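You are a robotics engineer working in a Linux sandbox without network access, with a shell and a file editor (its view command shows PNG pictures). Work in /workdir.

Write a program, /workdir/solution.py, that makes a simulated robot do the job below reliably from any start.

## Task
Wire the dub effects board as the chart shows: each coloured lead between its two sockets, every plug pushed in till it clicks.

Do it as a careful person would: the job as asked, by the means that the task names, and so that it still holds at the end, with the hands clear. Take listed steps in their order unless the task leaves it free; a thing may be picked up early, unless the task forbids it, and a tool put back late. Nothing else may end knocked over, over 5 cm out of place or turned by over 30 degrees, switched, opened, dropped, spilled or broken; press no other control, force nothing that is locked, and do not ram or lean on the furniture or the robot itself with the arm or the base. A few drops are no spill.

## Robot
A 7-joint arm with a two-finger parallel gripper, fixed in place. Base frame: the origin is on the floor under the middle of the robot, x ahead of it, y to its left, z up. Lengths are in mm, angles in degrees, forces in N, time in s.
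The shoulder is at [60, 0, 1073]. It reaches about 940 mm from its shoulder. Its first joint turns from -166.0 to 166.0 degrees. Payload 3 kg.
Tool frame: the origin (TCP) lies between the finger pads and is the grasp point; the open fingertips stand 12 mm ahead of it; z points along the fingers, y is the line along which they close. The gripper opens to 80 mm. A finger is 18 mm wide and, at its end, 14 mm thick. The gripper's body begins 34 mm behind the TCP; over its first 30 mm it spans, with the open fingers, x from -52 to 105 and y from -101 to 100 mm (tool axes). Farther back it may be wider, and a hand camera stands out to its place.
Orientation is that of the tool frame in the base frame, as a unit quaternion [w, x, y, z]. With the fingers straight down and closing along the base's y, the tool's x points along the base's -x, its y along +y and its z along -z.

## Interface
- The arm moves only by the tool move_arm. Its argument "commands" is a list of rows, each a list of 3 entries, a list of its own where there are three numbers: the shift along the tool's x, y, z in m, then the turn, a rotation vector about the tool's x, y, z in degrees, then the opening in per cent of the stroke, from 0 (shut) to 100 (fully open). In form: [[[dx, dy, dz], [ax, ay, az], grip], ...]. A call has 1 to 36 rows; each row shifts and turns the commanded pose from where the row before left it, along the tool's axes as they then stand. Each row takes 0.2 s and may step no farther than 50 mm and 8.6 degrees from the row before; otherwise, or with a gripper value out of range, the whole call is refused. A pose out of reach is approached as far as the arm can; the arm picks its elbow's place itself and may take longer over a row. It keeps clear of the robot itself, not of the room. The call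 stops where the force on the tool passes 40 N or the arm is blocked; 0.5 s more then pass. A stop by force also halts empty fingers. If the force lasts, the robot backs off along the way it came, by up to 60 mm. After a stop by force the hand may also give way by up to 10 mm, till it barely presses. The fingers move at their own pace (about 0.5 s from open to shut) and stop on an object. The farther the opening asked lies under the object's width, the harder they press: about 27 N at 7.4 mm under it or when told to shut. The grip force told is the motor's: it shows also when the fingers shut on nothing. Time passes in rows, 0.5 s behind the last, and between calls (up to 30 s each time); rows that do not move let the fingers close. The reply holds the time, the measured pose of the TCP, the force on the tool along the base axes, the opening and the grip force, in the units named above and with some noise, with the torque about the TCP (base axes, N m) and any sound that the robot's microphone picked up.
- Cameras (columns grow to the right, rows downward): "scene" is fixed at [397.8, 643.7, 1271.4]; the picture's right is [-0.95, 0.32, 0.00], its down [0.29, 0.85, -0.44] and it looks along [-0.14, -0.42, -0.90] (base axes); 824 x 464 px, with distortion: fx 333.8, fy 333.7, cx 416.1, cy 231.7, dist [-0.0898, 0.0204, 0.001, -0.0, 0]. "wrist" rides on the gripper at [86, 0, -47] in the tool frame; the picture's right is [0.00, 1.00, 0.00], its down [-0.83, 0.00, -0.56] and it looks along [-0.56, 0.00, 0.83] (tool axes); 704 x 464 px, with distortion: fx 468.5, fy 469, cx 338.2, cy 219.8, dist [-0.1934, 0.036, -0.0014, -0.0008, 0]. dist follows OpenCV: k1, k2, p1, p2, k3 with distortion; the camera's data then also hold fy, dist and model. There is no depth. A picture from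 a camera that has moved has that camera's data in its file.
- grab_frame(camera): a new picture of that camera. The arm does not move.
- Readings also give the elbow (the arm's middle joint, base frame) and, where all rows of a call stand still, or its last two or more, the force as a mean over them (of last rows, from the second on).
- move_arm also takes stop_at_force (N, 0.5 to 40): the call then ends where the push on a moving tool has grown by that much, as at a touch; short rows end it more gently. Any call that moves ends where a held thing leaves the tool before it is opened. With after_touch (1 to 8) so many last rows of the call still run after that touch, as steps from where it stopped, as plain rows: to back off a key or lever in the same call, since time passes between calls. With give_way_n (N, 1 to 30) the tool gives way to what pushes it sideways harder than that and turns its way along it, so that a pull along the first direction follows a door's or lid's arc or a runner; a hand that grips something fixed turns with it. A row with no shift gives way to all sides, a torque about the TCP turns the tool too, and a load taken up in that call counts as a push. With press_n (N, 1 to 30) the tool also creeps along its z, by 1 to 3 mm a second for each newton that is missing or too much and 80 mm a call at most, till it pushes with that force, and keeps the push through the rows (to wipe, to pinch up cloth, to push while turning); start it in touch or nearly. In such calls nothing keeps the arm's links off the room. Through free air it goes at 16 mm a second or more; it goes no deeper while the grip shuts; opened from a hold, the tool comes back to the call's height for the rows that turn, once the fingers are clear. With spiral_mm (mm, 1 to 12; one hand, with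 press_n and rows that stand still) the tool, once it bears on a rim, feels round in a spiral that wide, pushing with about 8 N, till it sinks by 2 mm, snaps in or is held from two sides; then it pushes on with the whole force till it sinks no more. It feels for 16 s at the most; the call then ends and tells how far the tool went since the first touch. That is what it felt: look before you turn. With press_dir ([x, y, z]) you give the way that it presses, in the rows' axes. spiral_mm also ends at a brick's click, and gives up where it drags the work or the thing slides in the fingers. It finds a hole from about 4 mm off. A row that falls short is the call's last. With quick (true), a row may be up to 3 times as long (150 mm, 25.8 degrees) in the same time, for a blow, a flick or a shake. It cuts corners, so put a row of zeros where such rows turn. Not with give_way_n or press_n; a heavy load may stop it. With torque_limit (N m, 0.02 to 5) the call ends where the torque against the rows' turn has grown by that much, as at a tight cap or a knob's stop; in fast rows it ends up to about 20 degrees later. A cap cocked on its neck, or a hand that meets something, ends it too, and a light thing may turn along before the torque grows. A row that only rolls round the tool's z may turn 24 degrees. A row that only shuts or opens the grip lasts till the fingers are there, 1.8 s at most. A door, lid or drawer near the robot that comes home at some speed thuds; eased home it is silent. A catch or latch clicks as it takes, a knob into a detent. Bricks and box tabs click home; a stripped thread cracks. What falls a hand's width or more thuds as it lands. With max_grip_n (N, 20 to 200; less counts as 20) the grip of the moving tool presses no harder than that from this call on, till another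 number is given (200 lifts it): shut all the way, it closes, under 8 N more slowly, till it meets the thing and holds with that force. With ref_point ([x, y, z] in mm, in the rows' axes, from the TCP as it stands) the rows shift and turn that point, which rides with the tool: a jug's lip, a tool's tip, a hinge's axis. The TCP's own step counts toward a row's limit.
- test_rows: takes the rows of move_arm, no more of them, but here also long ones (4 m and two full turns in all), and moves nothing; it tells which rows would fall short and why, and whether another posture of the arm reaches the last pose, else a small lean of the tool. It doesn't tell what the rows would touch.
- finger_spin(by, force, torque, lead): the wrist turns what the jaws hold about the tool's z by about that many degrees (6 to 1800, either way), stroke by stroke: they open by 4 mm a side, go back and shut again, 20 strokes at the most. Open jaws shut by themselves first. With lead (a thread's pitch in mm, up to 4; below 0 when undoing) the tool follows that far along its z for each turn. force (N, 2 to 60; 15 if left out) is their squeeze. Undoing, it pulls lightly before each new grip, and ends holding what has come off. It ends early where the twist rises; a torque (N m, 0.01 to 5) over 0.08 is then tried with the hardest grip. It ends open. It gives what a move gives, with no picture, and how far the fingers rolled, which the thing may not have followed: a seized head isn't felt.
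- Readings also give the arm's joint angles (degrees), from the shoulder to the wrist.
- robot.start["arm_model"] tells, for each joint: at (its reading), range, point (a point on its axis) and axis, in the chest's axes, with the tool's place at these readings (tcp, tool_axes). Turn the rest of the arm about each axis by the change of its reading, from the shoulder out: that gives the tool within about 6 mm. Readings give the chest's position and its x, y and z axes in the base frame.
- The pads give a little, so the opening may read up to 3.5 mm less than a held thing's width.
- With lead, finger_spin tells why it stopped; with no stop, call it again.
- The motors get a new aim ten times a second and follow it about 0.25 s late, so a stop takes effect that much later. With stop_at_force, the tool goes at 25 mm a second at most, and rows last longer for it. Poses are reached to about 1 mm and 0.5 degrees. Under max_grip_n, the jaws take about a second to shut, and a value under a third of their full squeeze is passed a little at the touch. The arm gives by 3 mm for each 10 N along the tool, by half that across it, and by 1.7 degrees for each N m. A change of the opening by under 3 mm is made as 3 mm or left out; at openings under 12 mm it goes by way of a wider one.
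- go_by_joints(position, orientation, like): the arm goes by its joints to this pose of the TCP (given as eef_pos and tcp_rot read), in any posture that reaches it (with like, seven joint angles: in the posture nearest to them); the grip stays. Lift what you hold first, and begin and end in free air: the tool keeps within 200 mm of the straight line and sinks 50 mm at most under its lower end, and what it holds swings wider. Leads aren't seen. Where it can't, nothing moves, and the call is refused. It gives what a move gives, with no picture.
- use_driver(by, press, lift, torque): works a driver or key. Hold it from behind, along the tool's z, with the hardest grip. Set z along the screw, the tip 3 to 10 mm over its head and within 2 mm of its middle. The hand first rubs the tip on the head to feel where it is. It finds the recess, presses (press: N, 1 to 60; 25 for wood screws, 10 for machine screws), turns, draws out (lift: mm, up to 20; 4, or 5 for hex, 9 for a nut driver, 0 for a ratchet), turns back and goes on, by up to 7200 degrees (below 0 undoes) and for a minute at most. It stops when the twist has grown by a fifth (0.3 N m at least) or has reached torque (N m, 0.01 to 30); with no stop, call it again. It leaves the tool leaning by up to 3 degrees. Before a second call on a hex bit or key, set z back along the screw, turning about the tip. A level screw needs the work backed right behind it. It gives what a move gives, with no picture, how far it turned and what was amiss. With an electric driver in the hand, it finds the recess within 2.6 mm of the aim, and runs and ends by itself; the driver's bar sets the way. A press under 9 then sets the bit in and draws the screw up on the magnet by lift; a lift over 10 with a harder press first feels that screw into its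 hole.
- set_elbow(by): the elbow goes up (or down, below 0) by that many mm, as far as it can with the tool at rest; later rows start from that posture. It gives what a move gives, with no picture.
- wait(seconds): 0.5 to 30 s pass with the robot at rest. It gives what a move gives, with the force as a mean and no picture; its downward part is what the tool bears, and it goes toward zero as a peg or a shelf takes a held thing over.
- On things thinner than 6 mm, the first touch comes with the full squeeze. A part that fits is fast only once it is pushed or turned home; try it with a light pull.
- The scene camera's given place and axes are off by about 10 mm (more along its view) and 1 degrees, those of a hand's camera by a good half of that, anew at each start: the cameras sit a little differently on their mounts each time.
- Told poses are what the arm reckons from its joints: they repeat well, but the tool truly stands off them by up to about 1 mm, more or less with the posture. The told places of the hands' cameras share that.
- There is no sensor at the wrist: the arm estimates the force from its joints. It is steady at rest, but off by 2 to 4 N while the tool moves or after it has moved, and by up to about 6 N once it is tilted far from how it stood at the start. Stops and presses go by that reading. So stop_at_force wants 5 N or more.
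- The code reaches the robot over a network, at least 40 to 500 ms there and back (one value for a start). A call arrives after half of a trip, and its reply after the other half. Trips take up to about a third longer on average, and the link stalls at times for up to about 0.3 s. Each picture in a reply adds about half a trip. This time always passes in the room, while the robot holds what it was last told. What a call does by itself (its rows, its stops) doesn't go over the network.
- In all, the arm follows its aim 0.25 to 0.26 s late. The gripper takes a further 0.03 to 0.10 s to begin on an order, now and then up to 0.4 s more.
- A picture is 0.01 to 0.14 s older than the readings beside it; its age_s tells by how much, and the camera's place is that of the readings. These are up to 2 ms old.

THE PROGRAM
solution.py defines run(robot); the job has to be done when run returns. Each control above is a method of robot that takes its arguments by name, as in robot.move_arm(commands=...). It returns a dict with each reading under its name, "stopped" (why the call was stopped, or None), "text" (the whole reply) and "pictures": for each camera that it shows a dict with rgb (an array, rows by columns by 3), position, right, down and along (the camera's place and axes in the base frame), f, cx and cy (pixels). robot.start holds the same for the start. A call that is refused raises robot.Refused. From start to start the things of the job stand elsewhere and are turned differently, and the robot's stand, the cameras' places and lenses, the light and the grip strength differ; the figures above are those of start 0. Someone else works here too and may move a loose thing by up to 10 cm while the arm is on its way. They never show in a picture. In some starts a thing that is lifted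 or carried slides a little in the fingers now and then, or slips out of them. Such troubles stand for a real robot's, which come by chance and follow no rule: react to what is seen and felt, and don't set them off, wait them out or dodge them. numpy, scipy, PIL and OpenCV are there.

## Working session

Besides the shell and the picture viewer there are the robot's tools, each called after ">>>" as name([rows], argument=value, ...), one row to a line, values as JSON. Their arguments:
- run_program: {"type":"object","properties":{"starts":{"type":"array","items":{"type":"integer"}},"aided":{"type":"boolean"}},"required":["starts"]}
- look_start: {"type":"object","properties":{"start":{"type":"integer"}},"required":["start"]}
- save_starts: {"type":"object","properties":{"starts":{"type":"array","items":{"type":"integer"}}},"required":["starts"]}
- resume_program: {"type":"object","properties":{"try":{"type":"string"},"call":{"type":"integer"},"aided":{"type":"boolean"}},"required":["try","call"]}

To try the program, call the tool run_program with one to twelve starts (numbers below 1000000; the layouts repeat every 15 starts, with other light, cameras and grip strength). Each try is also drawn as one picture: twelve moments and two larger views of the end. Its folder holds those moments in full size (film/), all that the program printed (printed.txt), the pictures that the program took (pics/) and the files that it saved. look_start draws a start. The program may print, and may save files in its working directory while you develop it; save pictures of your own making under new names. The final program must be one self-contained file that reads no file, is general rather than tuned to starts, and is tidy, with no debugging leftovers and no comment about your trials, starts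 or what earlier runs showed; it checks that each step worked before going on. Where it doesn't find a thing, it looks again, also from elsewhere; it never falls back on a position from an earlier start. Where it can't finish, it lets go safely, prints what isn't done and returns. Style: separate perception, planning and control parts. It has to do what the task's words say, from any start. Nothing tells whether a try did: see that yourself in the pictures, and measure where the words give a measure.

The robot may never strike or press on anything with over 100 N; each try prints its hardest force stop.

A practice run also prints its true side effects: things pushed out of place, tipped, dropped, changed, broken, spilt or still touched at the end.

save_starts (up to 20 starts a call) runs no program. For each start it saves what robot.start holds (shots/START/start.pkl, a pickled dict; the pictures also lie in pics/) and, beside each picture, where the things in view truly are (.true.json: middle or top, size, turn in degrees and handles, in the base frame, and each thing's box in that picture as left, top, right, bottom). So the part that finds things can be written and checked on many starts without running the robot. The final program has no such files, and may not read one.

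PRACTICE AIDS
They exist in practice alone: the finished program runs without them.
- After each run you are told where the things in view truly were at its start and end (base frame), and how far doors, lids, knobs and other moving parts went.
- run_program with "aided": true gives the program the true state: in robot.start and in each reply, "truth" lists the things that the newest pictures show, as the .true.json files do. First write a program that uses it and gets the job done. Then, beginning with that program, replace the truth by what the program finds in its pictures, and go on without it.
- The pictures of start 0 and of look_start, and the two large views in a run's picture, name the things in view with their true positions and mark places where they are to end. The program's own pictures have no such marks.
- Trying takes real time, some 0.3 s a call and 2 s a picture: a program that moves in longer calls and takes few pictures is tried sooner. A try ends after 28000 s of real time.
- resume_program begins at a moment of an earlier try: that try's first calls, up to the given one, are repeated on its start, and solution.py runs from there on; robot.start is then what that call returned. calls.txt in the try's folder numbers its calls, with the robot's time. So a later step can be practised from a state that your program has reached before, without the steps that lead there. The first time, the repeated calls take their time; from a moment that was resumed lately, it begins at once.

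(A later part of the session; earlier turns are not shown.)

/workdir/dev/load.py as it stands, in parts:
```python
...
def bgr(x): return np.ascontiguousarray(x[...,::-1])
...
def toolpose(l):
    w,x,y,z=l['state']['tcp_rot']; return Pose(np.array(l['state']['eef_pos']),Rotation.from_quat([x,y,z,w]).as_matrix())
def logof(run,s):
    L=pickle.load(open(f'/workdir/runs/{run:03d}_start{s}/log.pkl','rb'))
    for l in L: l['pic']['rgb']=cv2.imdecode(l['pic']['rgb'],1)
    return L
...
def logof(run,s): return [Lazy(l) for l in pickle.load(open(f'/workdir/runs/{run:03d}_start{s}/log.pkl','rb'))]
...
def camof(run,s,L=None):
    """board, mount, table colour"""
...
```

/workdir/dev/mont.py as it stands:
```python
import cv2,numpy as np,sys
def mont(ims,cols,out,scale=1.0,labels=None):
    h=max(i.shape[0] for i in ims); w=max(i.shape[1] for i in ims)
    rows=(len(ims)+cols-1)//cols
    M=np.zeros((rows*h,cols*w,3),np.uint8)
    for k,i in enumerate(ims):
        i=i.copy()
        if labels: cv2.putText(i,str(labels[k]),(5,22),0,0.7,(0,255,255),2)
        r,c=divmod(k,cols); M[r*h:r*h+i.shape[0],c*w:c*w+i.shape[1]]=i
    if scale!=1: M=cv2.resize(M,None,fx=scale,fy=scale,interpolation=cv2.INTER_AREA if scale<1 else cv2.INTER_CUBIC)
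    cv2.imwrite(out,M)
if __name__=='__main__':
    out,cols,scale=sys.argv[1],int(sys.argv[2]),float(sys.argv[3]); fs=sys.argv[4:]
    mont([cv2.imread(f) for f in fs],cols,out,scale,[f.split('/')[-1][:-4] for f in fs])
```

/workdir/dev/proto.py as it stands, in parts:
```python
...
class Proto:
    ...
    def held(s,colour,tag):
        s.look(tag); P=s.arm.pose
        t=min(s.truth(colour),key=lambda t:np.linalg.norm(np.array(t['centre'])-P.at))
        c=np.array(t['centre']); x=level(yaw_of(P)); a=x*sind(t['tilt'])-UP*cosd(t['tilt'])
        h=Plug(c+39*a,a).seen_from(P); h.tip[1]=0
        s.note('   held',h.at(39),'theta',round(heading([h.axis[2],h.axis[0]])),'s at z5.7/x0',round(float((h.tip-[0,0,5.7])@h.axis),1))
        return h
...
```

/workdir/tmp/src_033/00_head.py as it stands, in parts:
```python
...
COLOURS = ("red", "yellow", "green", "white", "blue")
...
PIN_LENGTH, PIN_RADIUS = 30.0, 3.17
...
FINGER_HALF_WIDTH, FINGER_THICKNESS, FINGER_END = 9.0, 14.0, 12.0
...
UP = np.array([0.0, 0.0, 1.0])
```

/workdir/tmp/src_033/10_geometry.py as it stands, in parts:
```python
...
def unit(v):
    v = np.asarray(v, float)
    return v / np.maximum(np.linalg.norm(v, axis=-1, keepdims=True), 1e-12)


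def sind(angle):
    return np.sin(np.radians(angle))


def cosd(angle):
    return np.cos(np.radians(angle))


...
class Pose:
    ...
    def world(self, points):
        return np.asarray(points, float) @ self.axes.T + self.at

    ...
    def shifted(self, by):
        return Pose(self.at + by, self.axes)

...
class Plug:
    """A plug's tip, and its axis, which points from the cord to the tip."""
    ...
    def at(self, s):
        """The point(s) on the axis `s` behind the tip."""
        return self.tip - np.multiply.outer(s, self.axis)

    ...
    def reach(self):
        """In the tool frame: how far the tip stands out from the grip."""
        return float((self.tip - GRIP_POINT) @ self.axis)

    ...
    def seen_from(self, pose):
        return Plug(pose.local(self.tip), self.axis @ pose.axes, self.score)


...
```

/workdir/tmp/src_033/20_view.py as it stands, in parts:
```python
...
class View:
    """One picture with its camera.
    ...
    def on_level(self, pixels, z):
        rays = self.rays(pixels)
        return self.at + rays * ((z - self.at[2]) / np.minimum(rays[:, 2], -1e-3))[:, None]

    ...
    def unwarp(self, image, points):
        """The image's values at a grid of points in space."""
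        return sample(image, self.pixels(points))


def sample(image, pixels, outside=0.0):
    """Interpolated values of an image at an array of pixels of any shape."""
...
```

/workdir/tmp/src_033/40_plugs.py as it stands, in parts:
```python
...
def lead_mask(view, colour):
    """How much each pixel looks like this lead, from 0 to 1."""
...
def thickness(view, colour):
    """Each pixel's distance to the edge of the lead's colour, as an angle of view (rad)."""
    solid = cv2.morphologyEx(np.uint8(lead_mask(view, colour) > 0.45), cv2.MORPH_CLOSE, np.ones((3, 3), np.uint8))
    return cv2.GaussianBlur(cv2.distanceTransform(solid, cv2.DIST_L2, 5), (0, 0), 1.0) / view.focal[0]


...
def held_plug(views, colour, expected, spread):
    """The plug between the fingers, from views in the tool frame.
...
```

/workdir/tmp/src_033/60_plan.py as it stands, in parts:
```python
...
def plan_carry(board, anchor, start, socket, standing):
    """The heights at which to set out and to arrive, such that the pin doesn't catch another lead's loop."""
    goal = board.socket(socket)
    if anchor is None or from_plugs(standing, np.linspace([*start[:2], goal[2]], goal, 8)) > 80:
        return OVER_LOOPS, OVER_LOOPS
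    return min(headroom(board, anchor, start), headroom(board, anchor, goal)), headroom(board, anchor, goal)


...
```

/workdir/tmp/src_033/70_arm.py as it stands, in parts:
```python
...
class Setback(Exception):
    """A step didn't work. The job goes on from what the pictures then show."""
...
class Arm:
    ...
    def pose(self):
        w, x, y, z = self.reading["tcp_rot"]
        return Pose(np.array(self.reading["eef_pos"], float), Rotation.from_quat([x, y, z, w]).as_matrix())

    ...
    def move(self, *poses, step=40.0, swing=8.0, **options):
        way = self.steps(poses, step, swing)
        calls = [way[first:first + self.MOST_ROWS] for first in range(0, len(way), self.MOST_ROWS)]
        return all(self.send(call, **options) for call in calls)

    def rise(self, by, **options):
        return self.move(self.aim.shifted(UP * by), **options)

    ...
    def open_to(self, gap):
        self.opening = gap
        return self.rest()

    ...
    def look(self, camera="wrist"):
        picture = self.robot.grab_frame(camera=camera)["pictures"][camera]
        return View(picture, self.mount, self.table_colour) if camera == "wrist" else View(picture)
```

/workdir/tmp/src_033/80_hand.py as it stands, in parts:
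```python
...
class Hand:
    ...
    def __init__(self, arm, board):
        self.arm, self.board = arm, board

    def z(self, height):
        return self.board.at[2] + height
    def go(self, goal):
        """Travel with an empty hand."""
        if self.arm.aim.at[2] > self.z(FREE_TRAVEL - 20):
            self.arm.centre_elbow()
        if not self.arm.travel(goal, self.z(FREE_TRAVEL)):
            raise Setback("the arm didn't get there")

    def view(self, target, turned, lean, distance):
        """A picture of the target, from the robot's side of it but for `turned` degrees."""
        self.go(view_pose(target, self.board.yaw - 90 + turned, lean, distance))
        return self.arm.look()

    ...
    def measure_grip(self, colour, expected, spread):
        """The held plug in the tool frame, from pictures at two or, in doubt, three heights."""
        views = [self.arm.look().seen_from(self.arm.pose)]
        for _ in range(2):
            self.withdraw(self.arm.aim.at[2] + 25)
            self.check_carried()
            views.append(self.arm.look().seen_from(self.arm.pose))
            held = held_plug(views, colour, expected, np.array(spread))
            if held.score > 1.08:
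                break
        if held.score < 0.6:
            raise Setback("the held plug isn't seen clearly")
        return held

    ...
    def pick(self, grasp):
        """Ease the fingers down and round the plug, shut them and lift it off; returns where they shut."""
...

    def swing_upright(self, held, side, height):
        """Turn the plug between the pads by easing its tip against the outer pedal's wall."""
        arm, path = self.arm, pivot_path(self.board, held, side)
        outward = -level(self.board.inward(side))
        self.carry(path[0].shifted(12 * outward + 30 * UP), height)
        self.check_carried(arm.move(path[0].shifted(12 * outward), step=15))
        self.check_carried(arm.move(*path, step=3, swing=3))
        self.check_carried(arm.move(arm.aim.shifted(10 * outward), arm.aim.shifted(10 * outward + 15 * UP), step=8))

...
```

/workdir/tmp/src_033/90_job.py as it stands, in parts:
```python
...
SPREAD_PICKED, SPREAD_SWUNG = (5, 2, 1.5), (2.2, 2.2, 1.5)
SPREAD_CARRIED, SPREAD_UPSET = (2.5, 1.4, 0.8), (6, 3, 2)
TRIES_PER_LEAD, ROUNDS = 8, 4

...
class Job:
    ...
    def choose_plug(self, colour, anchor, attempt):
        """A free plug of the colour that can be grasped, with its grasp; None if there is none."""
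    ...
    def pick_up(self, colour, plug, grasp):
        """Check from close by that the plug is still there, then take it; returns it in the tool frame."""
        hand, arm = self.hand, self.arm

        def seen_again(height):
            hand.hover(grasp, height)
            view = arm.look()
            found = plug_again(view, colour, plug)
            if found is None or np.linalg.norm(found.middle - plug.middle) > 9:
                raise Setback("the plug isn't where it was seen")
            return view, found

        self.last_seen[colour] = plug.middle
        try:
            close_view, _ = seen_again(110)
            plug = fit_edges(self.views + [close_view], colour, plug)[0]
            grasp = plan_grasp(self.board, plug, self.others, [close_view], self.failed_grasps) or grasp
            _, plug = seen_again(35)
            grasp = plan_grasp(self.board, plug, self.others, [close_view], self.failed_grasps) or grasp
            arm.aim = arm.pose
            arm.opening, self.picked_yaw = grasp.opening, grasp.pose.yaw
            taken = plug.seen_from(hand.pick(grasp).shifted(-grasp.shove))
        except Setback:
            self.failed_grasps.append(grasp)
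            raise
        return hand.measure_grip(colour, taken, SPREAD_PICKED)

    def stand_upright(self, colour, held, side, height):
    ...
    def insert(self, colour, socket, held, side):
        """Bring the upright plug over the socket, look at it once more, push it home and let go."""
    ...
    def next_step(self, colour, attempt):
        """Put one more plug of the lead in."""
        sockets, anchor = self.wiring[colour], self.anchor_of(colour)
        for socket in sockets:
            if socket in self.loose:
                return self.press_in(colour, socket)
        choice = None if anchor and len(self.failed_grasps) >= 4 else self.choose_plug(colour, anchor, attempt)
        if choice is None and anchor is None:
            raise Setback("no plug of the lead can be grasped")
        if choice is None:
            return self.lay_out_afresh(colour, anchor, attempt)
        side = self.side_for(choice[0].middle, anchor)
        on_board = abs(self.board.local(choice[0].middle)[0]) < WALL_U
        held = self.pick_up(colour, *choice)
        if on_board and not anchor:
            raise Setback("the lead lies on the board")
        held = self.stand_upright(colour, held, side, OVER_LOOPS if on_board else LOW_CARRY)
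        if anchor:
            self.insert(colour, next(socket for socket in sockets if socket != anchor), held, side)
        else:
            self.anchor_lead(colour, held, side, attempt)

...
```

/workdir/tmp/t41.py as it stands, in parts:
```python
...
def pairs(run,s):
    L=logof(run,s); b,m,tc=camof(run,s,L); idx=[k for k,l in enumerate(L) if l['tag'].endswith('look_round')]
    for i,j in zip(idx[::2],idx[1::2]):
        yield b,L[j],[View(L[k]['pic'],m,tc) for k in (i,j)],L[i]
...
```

View /workdir/tmp/a.png

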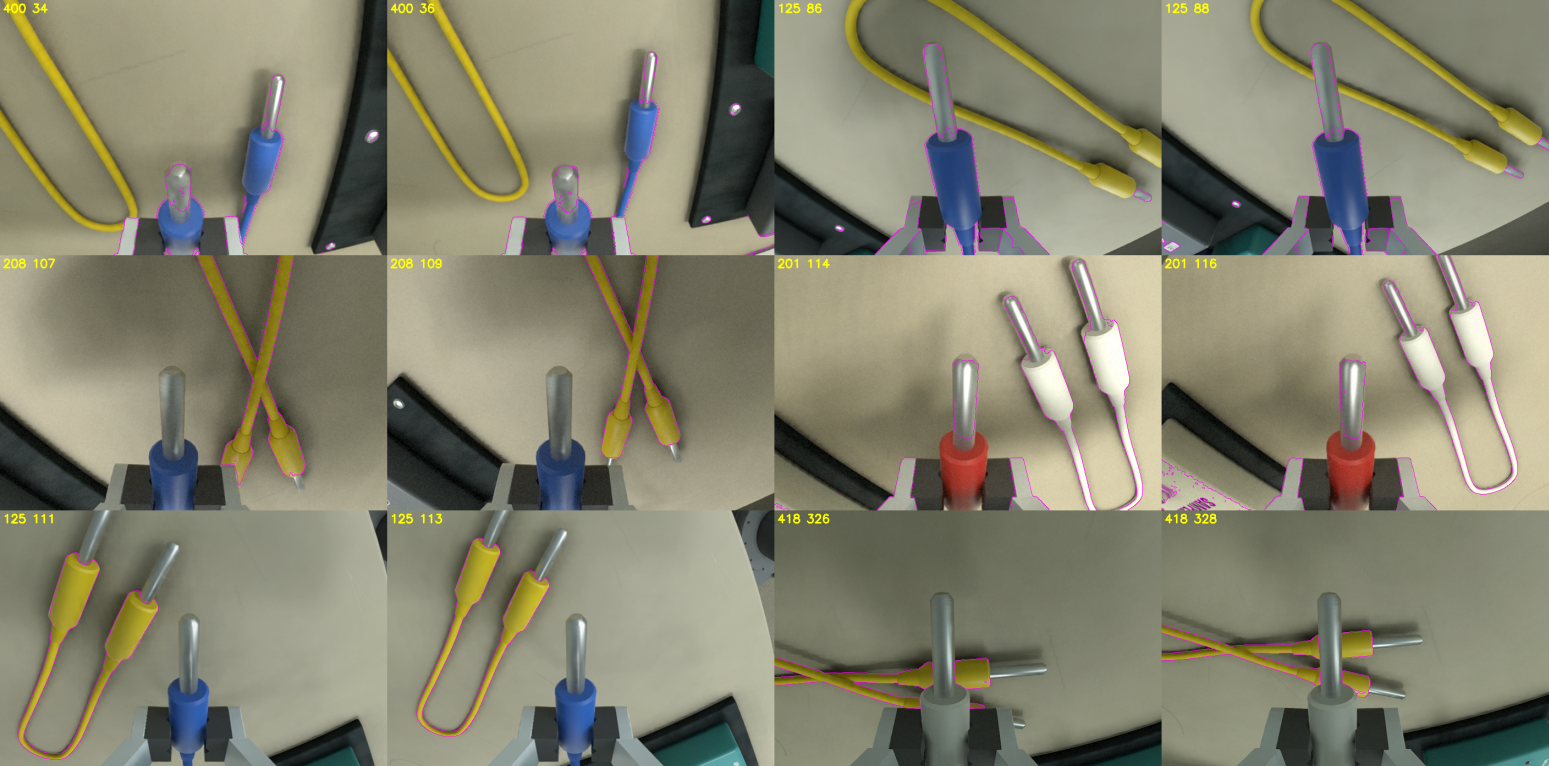

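```bash
cd /workdir && cat > tmp/t78.py <<'P'
exec(open('/workdir/dev/load.py').read())
import re
def feats(views, pose, held, colour, table_z):
    before, after = views
    x, y = np.meshgrid(np.arange(13, 56, 0.5), np.arange(-24, 24.1, 0.5))
    points = pose.world(np.stack([x, y, np.full_like(x, FINGER_END)], -1))
    pixels = after.pixels(points)
    depth = (points - after.at) @ after.axes[:, 2]
    r = np.array([sample(thickness(view, colour), pixels) * depth for view in views])
    pin = pose.world(held.at(np.arange(0, PIN_LENGTH + 4, 1.0)))
    sight = unit(points - after.at)
    apart = np.linalg.norm(np.cross(sight[..., None, :], pin - after.at), axis=-1).min(axis=-1)
    ground = after.on_level(pixels, table_z + 4).reshape(points.shape)
    lying = before.unwarp(cv2.dilate(lead_mask(before, colour), np.ones((7, 7), np.uint8)), ground)
    return np.array([r[0], r[1], apart, lying], np.float16)
P=pickle.load(open('tmp/pairs.pkl','rb')); out=[]; key=None
for r,s,c1,c2,col in P[int(sys.argv[1])::2]:
    if key!=(r,s):
        key=(r,s); L=logof(r,s); b,m,tc=camof(r,s,L); D={l['call']:l for l in L}; N=open(f'runs/{r:03d}_start{s}/notes.txt').read()
    g=next((g for c in (c2,c2+2) if (g:=re.search(rf'\[{c}\] held_plug sw(-?\d+) reach([\d.]+) grip\(.*?\) tip\[(.*?)\]',N))),None)
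    if not g: continue
    sw=float(g[1]); held=Plug(np.array([float(k) for k in g[3].split()]),np.array([sind(sw),0,cosd(sw)]))
    vs=[View(D[c]['pic'],m,tc) for c in (c1,c2)]
    for c in COLOURS:
        if c!=col:
            R=feats(vs,toolpose(D[c2]),held,c,b.table_z)
            if ((R[:2].min(0)>0.5)&(R[2]>4)).any(): out.append((R,r,s,c1,c2,col,c))
pickle.dump(out,open(f'tmp/ride{sys.argv[1]}.pkl','wb'))
P
(python3 tmp/t78.py 0 & python3 tmp/t78.py 1; wait); cat > tmp/t79.py <<'P'
import pickle,numpy as np
o=pickle.load(open('/workdir/tmp/ride0.pkl','rb'))+pickle.load(open('/workdir/tmp/ride1.pkl','rb'))
print(len(o))
res=[]
for R,*k in o:
    R=R.astype(float); lo=R[:2].min(0)
    f=lambda t,a,ly=0.3,w=48:int(((lo>t)&(R[2]>a)&(R[3]<ly))[48-w:49+w].sum())
    res.append((f(1.0,5),f(1.3,5),f(0.7,5),f(0.7,5,w=36),f(1.0,4.5),f(1.0,5,2),*k))
for x in sorted(res,reverse=True)[:16]: print(x)
P
python3 tmp/t79.py
```

```text
91
(680, 634, 727, 424, 680, 1221, 21, 104, 314, 316, 'white', 'yellow')
(267, 239, 296, 296, 275, 439, 28, 208, 332, 334, 'white', 'yellow')
(180, 127, 248, 248, 180, 300, 33, 415, 86, 88, 'red', 'white')
(119, 95, 135, 135, 137, 220, 31, 400, 34, 36, 'blue', 'white')
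(116, 71, 175, 175, 116, 173, 30, 310, 192, 194, 'red', 'white')
(112, 53, 189, 189, 112, 123, 28, 201, 387, 389, 'white', 'yellow')
(98, 65, 132, 132, 98, 225, 27, 125, 86, 88, 'blue', 'white')
(90, 46, 130, 130, 90, 264, 27, 115, 201, 203, 'red', 'white')
(59, 43, 76, 76, 73, 124, 33, 418, 326, 328, 'white', 'yellow')
(19, 13, 25, 13, 19, 86, 33, 418, 215, 217, 'blue', 'yellow')
(19, 12, 24, 0, 19, 80, 28, 208, 107, 109, 'blue', 'yellow')
(9, 0, 37, 37, 9, 37, 28, 203, 342, 344, 'white', 'yellow')
(9, 0, 29, 29, 9, 16, 21, 107, 179, 181, 'red', 'white')
(8, 2, 17, 17, 8, 37, 30, 313, 120, 122, 'blue', 'yellow')
(3, 0, 11, 11, 3, 14, 30, 302, 190, 192, 'red', 'white')
(3, 0, 7, 3, 3, 6, 21, 100, 33, 35, 'blue', 'yellow')
```

```bash
cd /workdir && grep -A3 "^\[36\] held" runs/031_start400/notes.txt; grep -A3 -E "^\[(88|90)\] held" runs/027_start125/notes.txt;  grep -A12 "^\[334\] held" runs/028_start208/notes.txt; grep -A6 "^\[203\] held" runs/027_start115/notes.txt; cat > tmp/t79.py <<'P'
import pickle,numpy as np
o=pickle.load(open('/workdir/tmp/ride0.pkl','rb'))+pickle.load(open('/workdir/tmp/ride1.pkl','rb'))
res=[]
for R,*k in o:
    R=R.astype(float); lo=R[:2].min(0); hi=R[:2].max(0)
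    f=lambda t,d,w=36,top=99:int(((lo>t)&(R[2]>5)&(R[3]<0.3)&(hi-lo<d)&(hi<top))[48-w:49+w].sum())
    res.append((f(0.7,9),f(0.7,1),f(0.7,0.5),f(0.7,9,top=2.6),f(0.7,9,top=2.3),f(0.4,9,top=2.3),f(0.4,9,48,top=2.3),*k))
for x in sorted(res,reverse=True)[:14]: print(x)
P
python3 tmp/t79.py
```

```text
[36] held_plug sw119 reach53.3 grip(1.7,8.8) tip[ 48.5  -0.1 -16.9] sc0.76 n2 
[38] held_plug sw119 reach54.6 grip(1.6,8.6) tip[ 49.5   0.  -17.7] sc0.69 n3 
[38] SETBACK stand_upright the plug sits badly in the fingers t65 at(282,52,63) F(-1,0,0) gap13.6 q(28,42,-2,94,2,45,-11)
[41]    ! move_arm stopped in row 21: the force on the tool changed by as much as was ask  t77 at(290,-30,-22) F(0,-1,1) gap13.6 q(24,42,-1,110,2,28,-23)
[88] held_plug sw96 reach49.2 grip(-0.5,1.5) tip[48.4 -0.2 -4.1] sc0.68 n2 
[90] held_plug sw94 reach49.0 grip(-0.3,1.1) tip[48.6  0.2 -2. ] sc0.65 n3 
[93] SETBACK stand_upright/swing_upright the fingers don't hold just a plug's barrel t178 at(232,-34,10) F(0,0,1) gap6.7 q(78,50,-49,130,48,14,41)
[95] recover t188 at(233,-34,210) F(0,-2,-1) gap23.7 q(106,41,-88,134,31,37,45)
[100] look_round blue (232,-34,10) ['(342,-49,-31)h-36d-2s1.00'] T:
[334] held_plug sw76 reach50.3 grip(1.2,1.1) tip[49.9  0.4 13.6] sc1.11 n2 
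[339] swing_upright t614 at(203,-35,54) F(-2,0,0) gap14.0 q(63,31,-44,127,52,54,26)
[342] held_plug sw9 reach46.3 grip(-2.7,6.1) tip[ 4.3 -0.3 51.9] sc1.35 n2 
[347] held_plug sw10 reach46.6 grip(-2.7,6.2) tip[ 5.6 -0.4 52. ] sc1.27 n2 
[352] feed_pin RETURN yaw-180 t635 at(109,80,42) F(0,-3,6) gap14.0 q(83,42,-44,118,33,34,63)
[360]    ! move_arm  snap t641 at(109,80,22) F(0,-1,16) gap14.0 q(81,44,-42,117,35,32,62)
[363] push_home RETURN True t644 at(109,80,22) F(4,2,5) gap14.0 q(81,44,-42,117,35,32,62)
[367] height_in_socket RETURN 0.0
[367] wire white ======== t655 at(111,77,209) F(0,1,1) gap23.8 q(98,25,-64,118,16,50,71)
[373] look_round green (-459,-84,-32) ['(-456,-91,-32)h-73d-1s0.98', '(-418,-80,-32)h-74d-0s0.97'] T:
[375] plug_again (-457,-92,-32)h-74d-2s1.00 T:
[377] plug_again (-456,-92,-33)h-74d-2s0.89 T:
[382] pick open28 slide0 shove0 cost0.0 yaw-74 dz0.6 t679 at(-460,-80,13) F(1,-1,2) gap13.7 q(88,39,5,107,-6,33,37)
[203] held_plug sw79 reach50.9 grip(0.7,1.8) tip[50.8  1.1 11.3] sc1.13 n2 
[208] swing_upright t379 at(-205,-34,56) F(0,2,-1) gap14.9 q(54,41,23,99,-38,60,-37)
[211] held_plug sw-6 reach47.6 grip(5.7,6.3) tip[ 1.   0.8 53.7] sc1.12 n2 
[216] held_plug sw-11 reach47.5 grip(6.0,6.8) tip[-2.9  1.  53.4] sc1.25 n2 
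[219] SETBACK insert/feed_pin the fingers don't hold just a plug's barrel t398 at(-73,1,61) F(1,1,0) gap15.5 q(38,35,23,108,-34,46,-52)
[225] held_plug sw-11 reach48.3 grip(5.9,6.9) tip[-3.5  1.1 54.3] sc1.23 n2 
[230]    ! move_arm stopped in row 8: the force on the tool changed by as much as was aske  t419 at(-72,5,48) F(1,0,2) gap14.6 q(43,38,18,103,-26,51,-29)
(424, 424, 420, 216, 177, 231, 306, 21, 104, 314, 316, 'white', 'yellow')
(296, 184, 114, 106, 81, 107, 107, 28, 208, 332, 334, 'white', 'yellow')
(248, 243, 188, 248, 248, 315, 315, 33, 415, 86, 88, 'red', 'white')
(189, 147, 74, 189, 189, 292, 292, 28, 201, 387, 389, 'white', 'yellow')
(175, 157, 90, 175, 175, 232, 232, 30, 310, 192, 194, 'red', 'white')
(135, 135, 135, 103, 87, 114, 114, 31, 400, 34, 36, 'blue', 'white')
(132, 132, 132, 124, 118, 149, 149, 27, 125, 86, 88, 'blue', 'white')
(130, 95, 48, 129, 116, 163, 163, 27, 115, 201, 203, 'red', 'white')
(76, 63, 43, 70, 54, 72, 72, 33, 418, 326, 328, 'white', 'yellow')
(37, 37, 32, 37, 37, 71, 71, 28, 203, 342, 344, 'white', 'yellow')
(29, 29, 27, 29, 29, 56, 56, 21, 107, 179, 181, 'red', 'white')
(19, 19, 19, 19, 19, 51, 51, 28, 203, 533, 535, 'yellow', 'white')
(17, 16, 9, 17, 17, 27, 27, 30, 313, 120, 122, 'blue', 'yellow')
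(13, 13, 12, 13, 13, 25, 25, 28, 206, 317, 319, 'white', 'yellow')
```

```bash
cd /workdir && cat >> src/40_plugs.py <<'P'


def caught_in_grip(shots, held, colour, table_z):
    """Whether a cord of this colour is pinched beside the held plug, given views and poses of the rising hand.

    Such a cord keeps its place in the picture, and didn't lie on the table there before.
    """
    (before, _), (after, pose) = shots[:2]
    ahead, aside = np.meshgrid(np.arange(13, 56, 0.5), np.arange(-18, 18.1, 0.5))
    sights = pose.world(np.column_stack([ahead.ravel(), aside.ravel(), np.full(ahead.size, FINGER_END)])) - after.at
    pixels = after.pixels(after.at + sights)
    radii = np.array([sample(thickness(view, colour), pixels) * (sights @ after.axes[:, 2]) for view in (before, after)])
    pin = pose.world(held.at(np.arange(PIN_LENGTH + 4))) - after.at
    from_pin = np.linalg.norm(np.cross(unit(sights)[:, None], pin), axis=2).min(axis=1)
    lying = before.unwarp(cv2.dilate(lead_mask(before, colour), np.ones((7, 7), np.uint8)),
                          after.on_level(pixels, table_z + 4))
    return np.sum(np.all((radii > 0.4) & (radii < 2.3), axis=0) & (from_pin > 5) & (lying < 0.3)) > 130
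P
python3 - <<'P'
import sys; sys.path.insert(0,'dev'); from sub import sub
sub('40_plugs.py',('''    radii = np.array([sample(thickness(view, colour), pixels) * (sights @ after.axes[:, 2]) for view in (before, after)])
''','''    radii = np.array([sample(thickness(view, colour), pixels) for view in (before, after)]) * (sights @ after.axes[:, 2])
'''.replace("    radii = np.array([sample(thickness(view, colour), pixels) for view in (before, after)]) * (sights @ after.axes[:, 2])\n","    radii = sights @ after.axes[:, 2] * [sample(thickness(view, colour), pixels) for view in (before, after)]\n")))
sub('80_hand.py',('''        self.arm, self.board = arm, board
''','''        self.arm, self.board = arm, board
        self.shots = []     # the views from which the grip was last measured, each with the tool's pose
'''),
('''        views = [self.arm.look().seen_from(self.arm.pose)]
''','''        self.shots = [(self.arm.look(), self.arm.pose)]
'''),
('''            views.append(self.arm.look().seen_from(self.arm.pose))
            held = held_plug(views, colour, expected, np.array(spread))
''','''            self.shots.append((self.arm.look(), self.arm.pose))
            held = held_plug([view.seen_from(pose) for view, pose in self.shots], colour, expected, np.array(spread))
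'''),
('''    def swing_upright(self''','''    def put_back(self, shut_at, opening):
        """Lower what was just picked up to where it lay, and let go."""
        self.arm.move(shut_at.shifted(1.5 * UP), step=3.5, stop_at_force=7)
        self.arm.open_to(opening)
        self.arm.rise(60, step=8)

    def swing_upright(self'''))
sub('90_job.py',('''            taken = plug.seen_from(hand.pick(grasp).shifted(-grasp.shove))
        except Setback:
            self.failed_grasps.append(grasp)
            raise
        return hand.measure_grip(colour, taken, SPREAD_PICKED)
''','''            shut_at = hand.pick(grasp)
        except Setback:
            self.failed_grasps.append(grasp)
            raise
        held = hand.measure_grip(colour, plug.seen_from(shut_at.shifted(-grasp.shove)), SPREAD_PICKED)
        if len(self.failed_grasps) < GRASPS_PER_PLACE and any(
                caught_in_grip(hand.shots, held, other, self.board.table_z) for other in COLOURS if other != colour):
            self.failed_grasps += [grasp, grasp]        # this is likely to happen again, so it counts double
            hand.put_back(shut_at, grasp.opening)
            raise Setback("another lead is caught in the grip")
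        return held
'''),
('TRIES_PER_LEAD, ROUNDS = 8, 4','GRASPS_PER_PLACE, TRIES_PER_LEAD, ROUNDS = 4, 8, 4'),
('''        choice = None if anchor and len(self.failed_grasps) >= 4 else self.choose_plug(colour, anchor, attempt)
''','''        lies_badly = anchor and len(self.failed_grasps) >= GRASPS_PER_PLACE
        choice = None if lies_badly else self.choose_plug(colour, anchor, attempt)
'''))
P
cat > tmp/t80.py <<'P'
exec(open('/workdir/dev/load.py').read())
import re,time
P=pickle.load(open('tmp/pairs.pkl','rb')); key=None; T=0;n=0
for r,s,c1,c2,col in P[int(sys.argv[1])::2]:
    if key!=(r,s):
        key=(r,s); L=logof(r,s); b,m,tc=camof(r,s,L); D={l['call']:l for l in L}; N=open(f'runs/{r:03d}_start{s}/notes.txt').read()
    g=next((g for c in (c2,c2+2) if (g:=re.search(rf'\[{c}\] held_plug sw(-?\d+) reach([\d.]+) grip\(.*?\) tip\[(.*?)\]',N))),None)
    if not g: continue
    sw=float(g[1]); held=Plug(np.array([float(k) for k in g[3].split()]),np.array([sind(sw),0,cosd(sw)]))
    shots=[(View(D[c]['pic'],m,tc),toolpose(D[c])) for c in (c1,c2)]
    t=time.process_time()
    for c in COLOURS:
        if c!=col and caught_in_grip(shots,held,c,b.table_z): print(r,s,c1,col,c)
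    T+=time.process_time()-t;n+=1
print(n,T/n)
P
(python3 tmp/t80.py 0 & python3 tmp/t80.py 1; wait)
grep -B4 "push_home .* False" runs/033_start*/notes.txt | grep -E "False|plan_carry" | cut -c1-150; grep -h "plan_carry" runs/033_start*/notes.txt | wc -l
dev/resume.sh 33 415 'j.arm.opening=24.0; j.arm.rise(110); j.home={"SAMPLER OUT"}; j.last_seen=dict(red=j.board.point(-290,0,345),white=j.board.point(-366,24,-32)); j.wire("red"); _G["colour"]="white"; j.look_round("white",j.last_seen["white"],0)'
```

```text
27 115 201 red white
28 201 387 white yellow
30 310 192 red white
389 0.15858032422107965
21 104 314 white yellow
27 125 86 blue white
33 415 86 red white
388 0.15807522481443323
runs/033_start412/notes.txt:[500] push_home CH 1 False t904 at(-106,79,26) F(2,3,9) gap13.9 q(60,38,-5,107,12,34,-88)
runs/033_start412/notes.txt:[513] push_home CH 1 False t924 at(-109,79,26) F(2,5,10) gap13.9 q(62,39,-6,106,7,36,-83)
runs/033_start416/notes.txt-[336] plan_carry 210 210
runs/033_start416/notes.txt:[361] push_home RETURN False t671 at(107,80,27) F(3,3,10) gap14.0 q(71,38,-34,117,30,33,62)
runs/033_start417/notes.txt-[308] plan_carry 210 210
runs/033_start417/notes.txt:[333] push_home RETURN False t597 at(107,79,25) F(6,5,9) gap14.1 q(47,45,-10,95,2,39,84)
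runs/033_start417/notes.txt:[346] push_home RETURN False t617 at(109,79,26) F(4,3,10) gap14.1 q(42,45,-5,94,5,41,79)
runs/033_start419/notes.txt-[440] plan_carry 140 172
runs/033_start419/notes.txt:[466] push_home SIREN OUT False t926 at(70,-2,28) F(8,3,5) gap14.1 q(12,31,15,123,8,26,-102)
runs/033_start421/notes.txt:[514] push_home CH 1 False t922 at(-107,80,27) F(4,6,9) gap14.1 q(63,32,-11,119,29,31,-107)
runs/033_start421/notes.txt:[526] push_home CH 1 False t942 at(-109,80,28) F(3,2,8) gap14.1 q(69,33,-16,119,17,30,-95)
runs/033_start422/notes.txt-[515] plan_carry 170 196
runs/033_start422/notes.txt:[541] push_home FILTER OUT False t1168 at(-18,0,29) F(4,4,5) gap13.9 q(17,24,22,137,-13,21,-86)
runs/033_start422/notes.txt:[554] push_home FILTER OUT False t1192 at(-24,0,25) F(4,4,7) gap14.3 q(21,24,20,136,-22,21,-76)
runs/033_start423/notes.txt-[300] plan_carry 210 210
runs/033_start423/notes.txt:[325] push_home RETURN False t593 at(105,79,27) F(5,3,9) gap14.0 q(42,33,-10,118,-2,28,80)
37
```

>>> resume_program(try="033_start415", call=70)

```text
start 415: the program ran to its end; ended at 291 s after 76 calls; force stops 0; side effects: none; picture: runs/035_start415/film.png
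truly, at the start (base frame, mm): green patch lead middle [172.0, 778.0, 733.0]; green plug middle [62.0, 737.0, 737.0], turned -60.0 degrees; green plug middle [82.0, 703.0, 737.0], turned -59.0 degrees; white patch lead middle [310.0, 739.0, 736.0]; white plug middle [192.0, 744.0, 737.0], turned -83.0 degrees; white plug middle [199.0, 702.0, 737.0], turned -82.0 degrees; red patch lead middle [313.0, 767.0, 739.0]; red plug middle [246.0, 678.0, 737.0], turned 139.0 degrees; red plug middle [276.0, 657.0, 737.0], turned 164.0 degrees; blue patch lead middle [748.0, 383.0, 733.0]; blue plug middle [643.0, 331.0, 737.0], turned -54.0 degrees; blue plug middle [666.0, 299.0, 737.0], turned -54.0 degrees; yellow patch lead middle [707.0, 251.0, 733.0]; yellow plug middle [618.0, 175.0, 737.0], turned -40.0 degrees; yellow plug middle [649.0, 149.0, 737.0], turned -40.0 degrees
truly, at the end (base frame, mm): green patch lead middle [172.0, 778.0, 733.0]; green plug middle [62.0, 737.0, 737.0], turned -60.0 degrees; green plug middle [82.0, 703.0, 737.0], turned -59.0 degrees; white patch lead middle [296.0, 656.0, 743.0]; white plug middle [190.0, 697.0, 738.0], turned 65.0 degrees; white plug middle [185.0, 669.0, 738.0], turned 91.0 degrees; red patch lead middle [409.0, 569.0, 856.0]; red plug middle [393.0, 515.0, 779.0], turned -30.0 degrees; red plug middle [356.0, 552.0, 779.0], turned -120.0 degrees
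red lead: another lead is caught in the grip; going on from there
Not done: the yellow, green, white, blue lead
```

```bash
cd /workdir && cat runs/035_start415/notes.txt | cut -c1-170; python3 - <<'P'
exec(open('/workdir/dev/load.py').read())
L=logof(35,415); ims=[];lab=[]
for l in L:
    if l['tag'].split('/')[-1] in('look_round','pick_up') or l['tag'].endswith('pick_up/measure_grip'):
        ims.append(bgr(l['pic']['rgb'])); lab.append(f"{l['call']}")
mont(ims,4,'/workdir/tmp/a.png',0.5,lab)
P
```

```text
[6] look_round red (-290,0,345) ['(-265,31,-25)h-156d12s1.00'] T:
[8] plug_again (-267,33,-25)h-157d12s1.00 T:
[10] plug_again (-266,33,-27)h-157d11s1.00 T:
[15] pick open28 slide0 shove0 cost0.7 yaw-157 dz0.1 t164 at(-255,37,17) F(1,0,-2) gap13.7 q(81,51,-11,85,12,45,87)
[18] held_plug sw77 reach53.2 grip(0.8,2.3) tip[52.6  1.1 14.4] sc1.14 n2 
[21] SETBACK pick_up another lead is caught in the grip t176 at(-254,37,38) F(0,-1,0) gap27.6 q(82,49,-12,86,13,47,87)
[22] recover t184 at(-254,38,210) F(0,0,0) gap27.6 q(82,35,-14,83,9,63,89)
[26] look_round red (-259,34,-23) ['(-270,25,-29)h-150d7s1.00'] T:
[28] plug_again (-271,26,-29)h-151d6s1.00 T:
[30] plug_again (-271,26,-30)h-151d6s0.99 T:
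[36] pick open28 slide24 shove0 cost3.6 yaw-151 dz1.4 t211 at(-260,32,18) F(0,-2,-1) gap13.7 q(81,51,-11,86,12,45,82)
[39] held_plug sw85 reach52.3 grip(-0.2,7.4) tip[51.9 -1.2 12. ] sc1.19 n2 
[44] swing_upright t234 at(-205,-35,62) F(1,-2,-1) gap13.9 q(61,38,15,100,-32,57,-40)
[47] held_plug sw2 reach56.5 grip(-7.3,6.0) tip[-4.9  0.7 62.5] sc1.44 n2 
[53] held_plug sw2 reach56.8 grip(-7.3,6.0) tip[-5.1 -0.2 62.8] sc1.33 n2 
[58] feed_pin FILTER IN yaw0 t257 at(-58,0,53) F(0,0,4) gap13.9 q(39,33,17,113,-13,35,-71)
[64]    ! move_arm  snap t263 at(-58,0,33) F(-1,-1,12) gap13.9 q(39,36,17,113,-14,33,-70)
[67] push_home FILTER IN True t266 at(-58,-1,33) F(3,5,4) gap13.9 q(39,35,17,114,-14,32,-70)
[71] height_in_socket FILTER IN 1.0
[71] wire red ======== t277 at(-59,-3,210) F(1,0,0) gap23.8 q(34,17,24,112,-6,52,-74)
[75] look_round white (-366,24,-32) ['(-338,-16,-31)h-160d2s1.00', '(-322,-40,-32)h-134d1s0.98'] T:
[76] END t291 at(-326,-33,255) F(-1,0,-1) gap79.9 q(63,34,22,77,-12,79,6) cpu18
```

View /workdir/tmp/a.png

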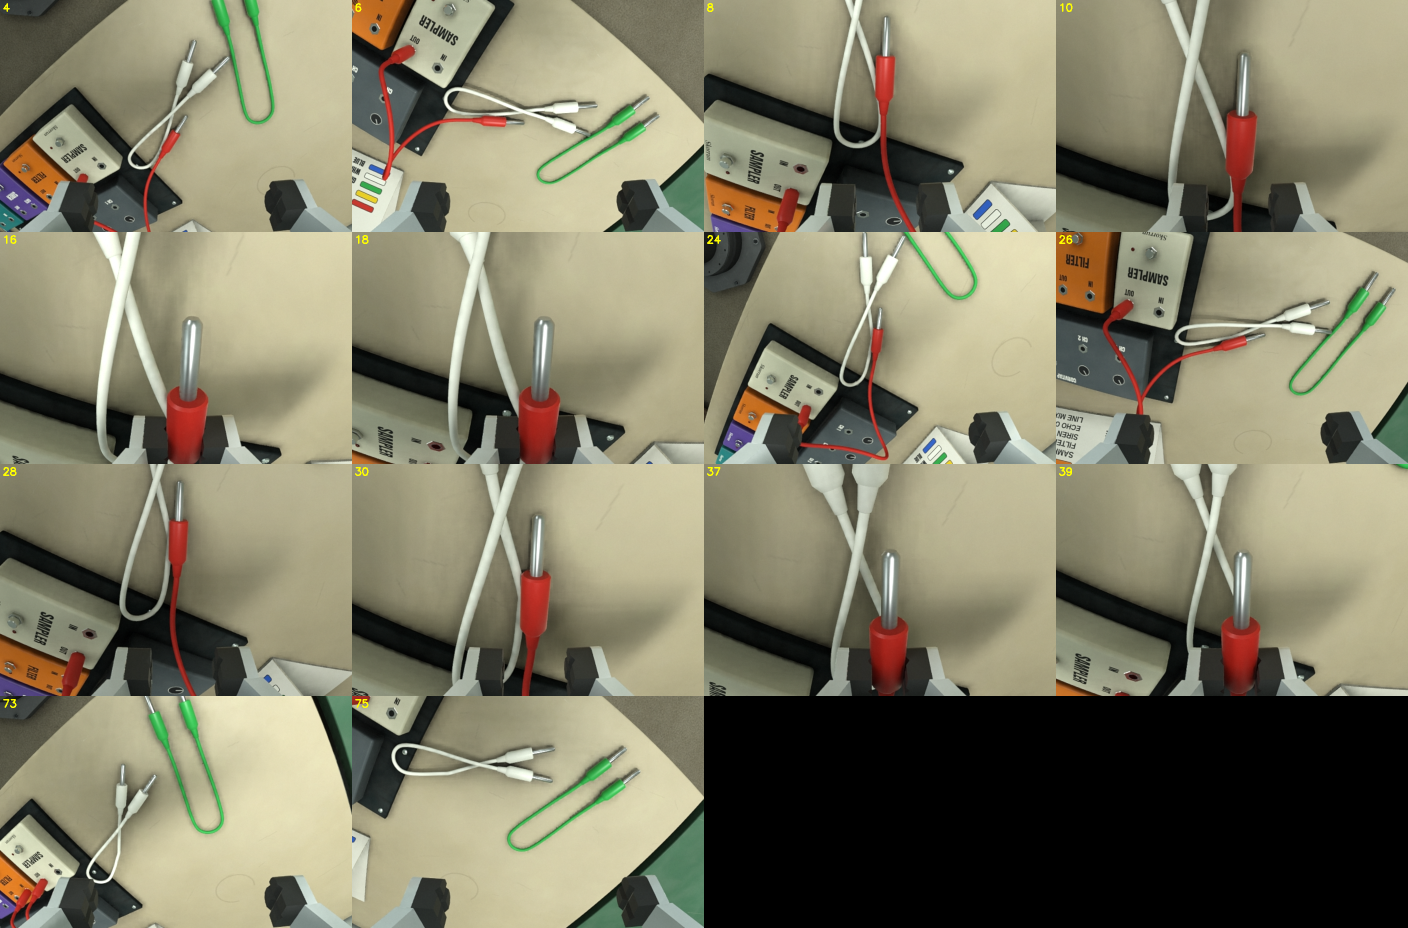

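```bash
cd /workdir && cp -r src tmp/src_035 && for s in 416 417 423; do grep -B6 -A6 "push_home RETURN False" runs/033_start$s/notes.txt | cut -c1-130 | head -16; echo; done; python3 - <<'P'
exec(open('/workdir/dev/load.py').read())
ims=[];lab=[]
for s,c in ((416,361),(417,333),(423,325)):
    L=logof(33,s); i=max(k for k,l in enumerate(L) if l['call']<c)
    for l in L[i-1:i+3]:
        ims.append(np.uint8(255*(bgr(l['pic']['rgb'])/255)**0.8)); lab.append(f"{s} {l['call']} {l['tag'].split('/')[-1]}")
mont(ims,4,'/workdir/tmp/a.png',0.55,lab)
P
```

```text
[328] held_plug sw80 reach50.6 grip(0.6,1.9) tip[50.6 -0.1 10.5] sc1.16 n2 
[333] swing_upright t624 at(202,-35,55) F(-2,1,0) gap14.0 q(62,30,-43,127,50,53,27)
[336] held_plug sw5 reach48.4 grip(-3.7,6.0) tip[ 0.2 -0.2 54.2] sc1.45 n2 
[336] plan_carry 210 210
[342] held_plug sw4 reach48.6 grip(-3.7,6.0) tip[ 0.   0.1 54.4] sc1.21 n2 
[347] feed_pin RETURN yaw-180 t651 at(108,80,45) F(1,-1,4) gap14.0 q(74,37,-37,118,31,35,62)
[361] push_home RETURN False t671 at(107,80,27) F(3,3,10) gap14.0 q(71,38,-34,117,30,33,62)
[364] grip_standing t675 at(112,80,34) F(-1,0,-1) gap13.9 q(67,37,-32,117,33,36,58)
[366]    ! move_arm  snap t676 at(112,80,31) F(-2,0,10) gap13.9 q(67,37,-31,116,33,35,58)
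[369] push_home RETURN True t679 at(112,80,29) F(3,4,5) gap13.9 q(67,37,-31,117,33,35,58)
[373] height_in_socket RETURN 2.5
[373] wire white ======== t690 at(111,77,210) F(-1,-2,0) gap23.9 q(76,16,-42,117,14,52,71)
[378] look_round green (-418,-52,-32) ['(-414,-59,-31)h-59d0s0.98', '(-448,-79,-32)h-59d-1s0.97'] T:

[300] held_plug sw80 reach50.8 grip(0.6,2.3) tip[50.6 -0.2 11.5] sc1.15 n2 
[305] swing_upright t551 at(204,-36,55) F(-2,0,-2) gap14.1 q(30,33,-8,109,30,50,46)
[308] held_plug sw5 reach49.2 grip(-3.5,6.0) tip[ 0.9  0.  55. ] sc1.41 n2 
[308] plan_carry 210 210
[314] held_plug sw6 reach49.0 grip(-3.5,6.1) tip[ 1.6  0.1 54.8] sc1.35 n2 
[319] feed_pin RETURN yaw-180 t577 at(108,80,45) F(-1,-2,4) gap14.1 q(48,44,-11,94,3,42,82)
[333] push_home RETURN False t597 at(107,79,25) F(6,5,9) gap14.1 q(47,45,-10,95,2,39,84)
[336] grip_standing t600 at(110,80,31) F(-6,0,1) gap14.1 q(42,45,-6,93,6,43,78)
[346] push_home RETURN False t617 at(109,79,26) F(4,3,10) gap14.1 q(42,45,-5,94,5,41,79)
[356] pull_out t626 at(108,79,105) F(-2,-1,-4) gap14.1 q(42,37,-6,95,4,49,79)
[360] brush [ 0. 55.  0.] t637 at(110,135,62) F(-2,-2,0) gap14.1 q(41,52,-5,76,5,53,80)
[360] plan_carry 175 210
[366] held_plug sw0 reach47.2 grip(-2.9,5.7) tip[-2.9  0.4 53. ] sc1.30 n2 
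[371] feed_pin RETURN yaw-150 t657 at(110,78,43) F(-1,-1,4) gap14.1 q(37,43,0,94,0,43,52)
[381]    ! move_arm  snap t665 at(109,79,24) F(-2,-2,18) gap14.1 q(37,46,-1,93,0,42,52)

[292] held_plug sw83 reach51.2 grip(0.3,3.7) tip[51.  -0.3 10. ] sc1.15 n2 
[297] swing_upright t548 at(204,-35,57) F(0,0,0) gap14.0 q(28,25,-14,123,32,48,35)
[300] held_plug sw6 reach50.8 grip(-4.8,6.2) tip[ 0.2  0.5 56.7] sc1.46 n2 
[300] plan_carry 210 210
[306] held_plug sw6 reach50.9 grip(-4.9,6.2) tip[ 0.2  0.  56.8] sc1.27 n2 
[311] feed_pin RETURN yaw-180 t574 at(106,80,47) F(-2,-2,4) gap14.0 q(44,31,-12,117,0,31,79)
[325] push_home RETURN False t593 at(105,79,27) F(5,3,9) gap14.0 q(42,33,-10,118,-2,28,80)
[328] grip_standing t596 at(109,80,31) F(-5,3,1) gap14.0 q(36,33,-5,116,4,32,74)
[332]    ! move_arm  snap t600 at(109,80,27) F(-1,1,16) gap14.0 q(36,34,-5,116,4,31,73)
[335] push_home RETURN True t602 at(109,79,27) F(3,1,7) gap14.0 q(36,34,-5,116,4,31,73)
[339] height_in_socket RETURN None
[339] wire white ======== t613 at(107,77,211) F(2,0,-1) gap24.2 q(36,14,-6,115,1,52,75)
[343] look_round green (-493,-34,-32) ['(-490,-41,-32)h-64d-1s1.00', '(-454,-23,-32)h-64d0s0.99'] T:
```

View /workdir/tmp/a.png

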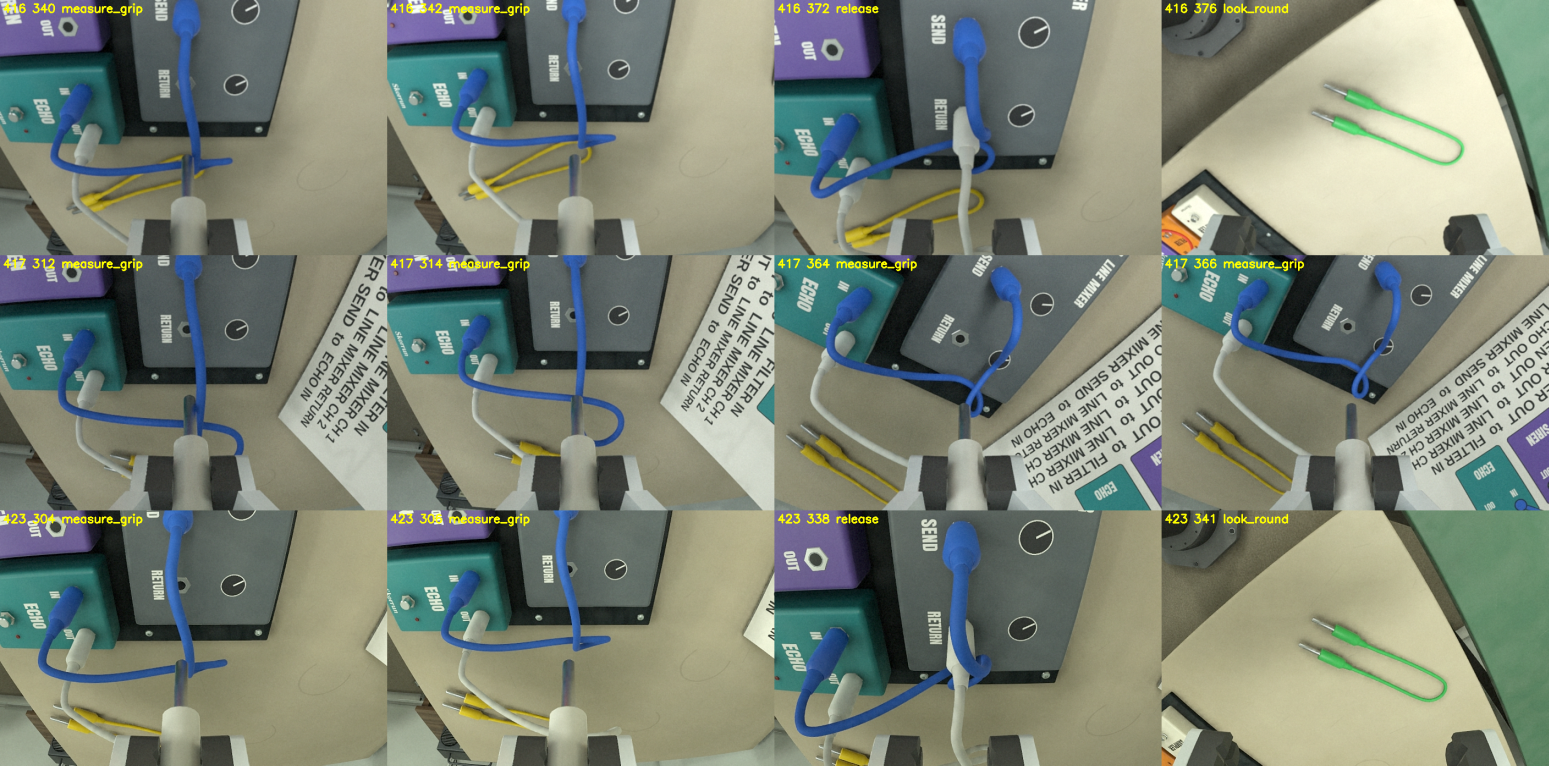

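```bash
cd /workdir && cat > tmp/t81.py <<'P'
import glob,re,collections,sys
W=dict(red=["SAMPLER OUT","FILTER IN"],yellow=["FILTER OUT","CH 1"],green=["SIREN OUT","CH 2"],white=["ECHO OUT","RETURN"],blue=["ECHO IN","SEND"])
other={a:b for p in W.values() for a,b in (p,p[::-1])}
for runs in [a.split(',') for a in sys.argv[1:]]:
    S=collections.defaultdict(lambda:[0,0,0,[]])
    for r in runs:
        for d in sorted(glob.glob(f'runs/{r}_start*')):
            seen=set(); home=set(); hi=False; nf=collections.Counter(); key={}
            for l in open(d+'/notes.txt'):
                if 'plan_carry' in l: hi=True
                if ' pick ' in l: hi=False
                m=re.search(r'push_home (.*?) (True|False)',l)
                if m:
                    s=m[1]
                    if s not in seen:
                        key[s]=k=(s,'2nd' if other[s] in home else '1st','high' if hi else ''); S[k][0]+=1; S[k][1]+=m[2]=='False'; seen.add(s)
                    if m[2]=='True': home.add(s)
                    else: nf[s]+=1
            for s,n in nf.items():
                S[key[s]][3].append((d[-3:],n))
    print(runs)
    for k in sorted(S): print('  ',k,S[k][0],S[k][1],S[k][3])
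P
python3 tmp/t81.py 021,027,028,030,031 033
```

```text
['021', '027', '028', '030', '031']
   ('CH 1', '1st', '') 60 3 [('112', 1), ('312', 2), ('404', 2)]
   ('CH 2', '1st', '') 60 1 [('400', 6)]
   ('ECHO IN', '1st', '') 60 0 []
   ('ECHO OUT', '1st', '') 59 0 []
   ('FILTER IN', '2nd', '') 59 0 []
   ('FILTER OUT', '2nd', '') 60 7 [('103', 1), ('115', 2), ('209', 2), ('309', 6), ('314', 2), ('401', 2), ('410', 15)]
   ('RETURN', '2nd', '') 59 1 [('303', 1)]
   ('SAMPLER OUT', '1st', '') 60 0 [('110', 1)]
   ('SEND', '2nd', '') 60 1 [('401', 6)]
   ('SIREN OUT', '2nd', '') 60 3 [('104', 2), ('206', 4), ('306', 4)]
['033']
   ('CH 1', '1st', '') 12 2 [('412', 2), ('421', 2)]
   ('CH 2', '1st', '') 12 0 []
   ('ECHO IN', '1st', '') 12 0 []
   ('ECHO OUT', '1st', '') 11 0 []
   ('FILTER IN', '2nd', '') 12 0 []
   ('FILTER OUT', '2nd', 'high') 12 1 [('422', 2)]
   ('RETURN', '2nd', 'high') 11 3 [('416', 1), ('417', 2), ('423', 1)]
   ('SAMPLER OUT', '1st', '') 12 0 []
   ('SEND', '2nd', '') 12 0 []
   ('SIREN OUT', '2nd', 'high') 12 1 [('419', 1)]
```

```bash
cd /workdir && python3 - <<'P'
import sys; sys.path.insert(0,'dev'); from sub import sub
sub('60_plan.py',('np.linspace([*start[:2], goal[2]], goal, 8)) > 80:','np.linspace([*start[:2], goal[2]], goal, 16)) > 25:'),
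('"""The heights at which to set out and to arrive, such that the pin doesn\'t catch another lead\'s loop."""','"""The heights at which to set out and to arrive: high where the way leads over another lead\'s plugs."""'))
P
dev/build.sh && awk 'length>120{print FILENAME": "FNR}' src/*.py; cp -r src tmp/src_036
```

```text
2007 solution.py
```

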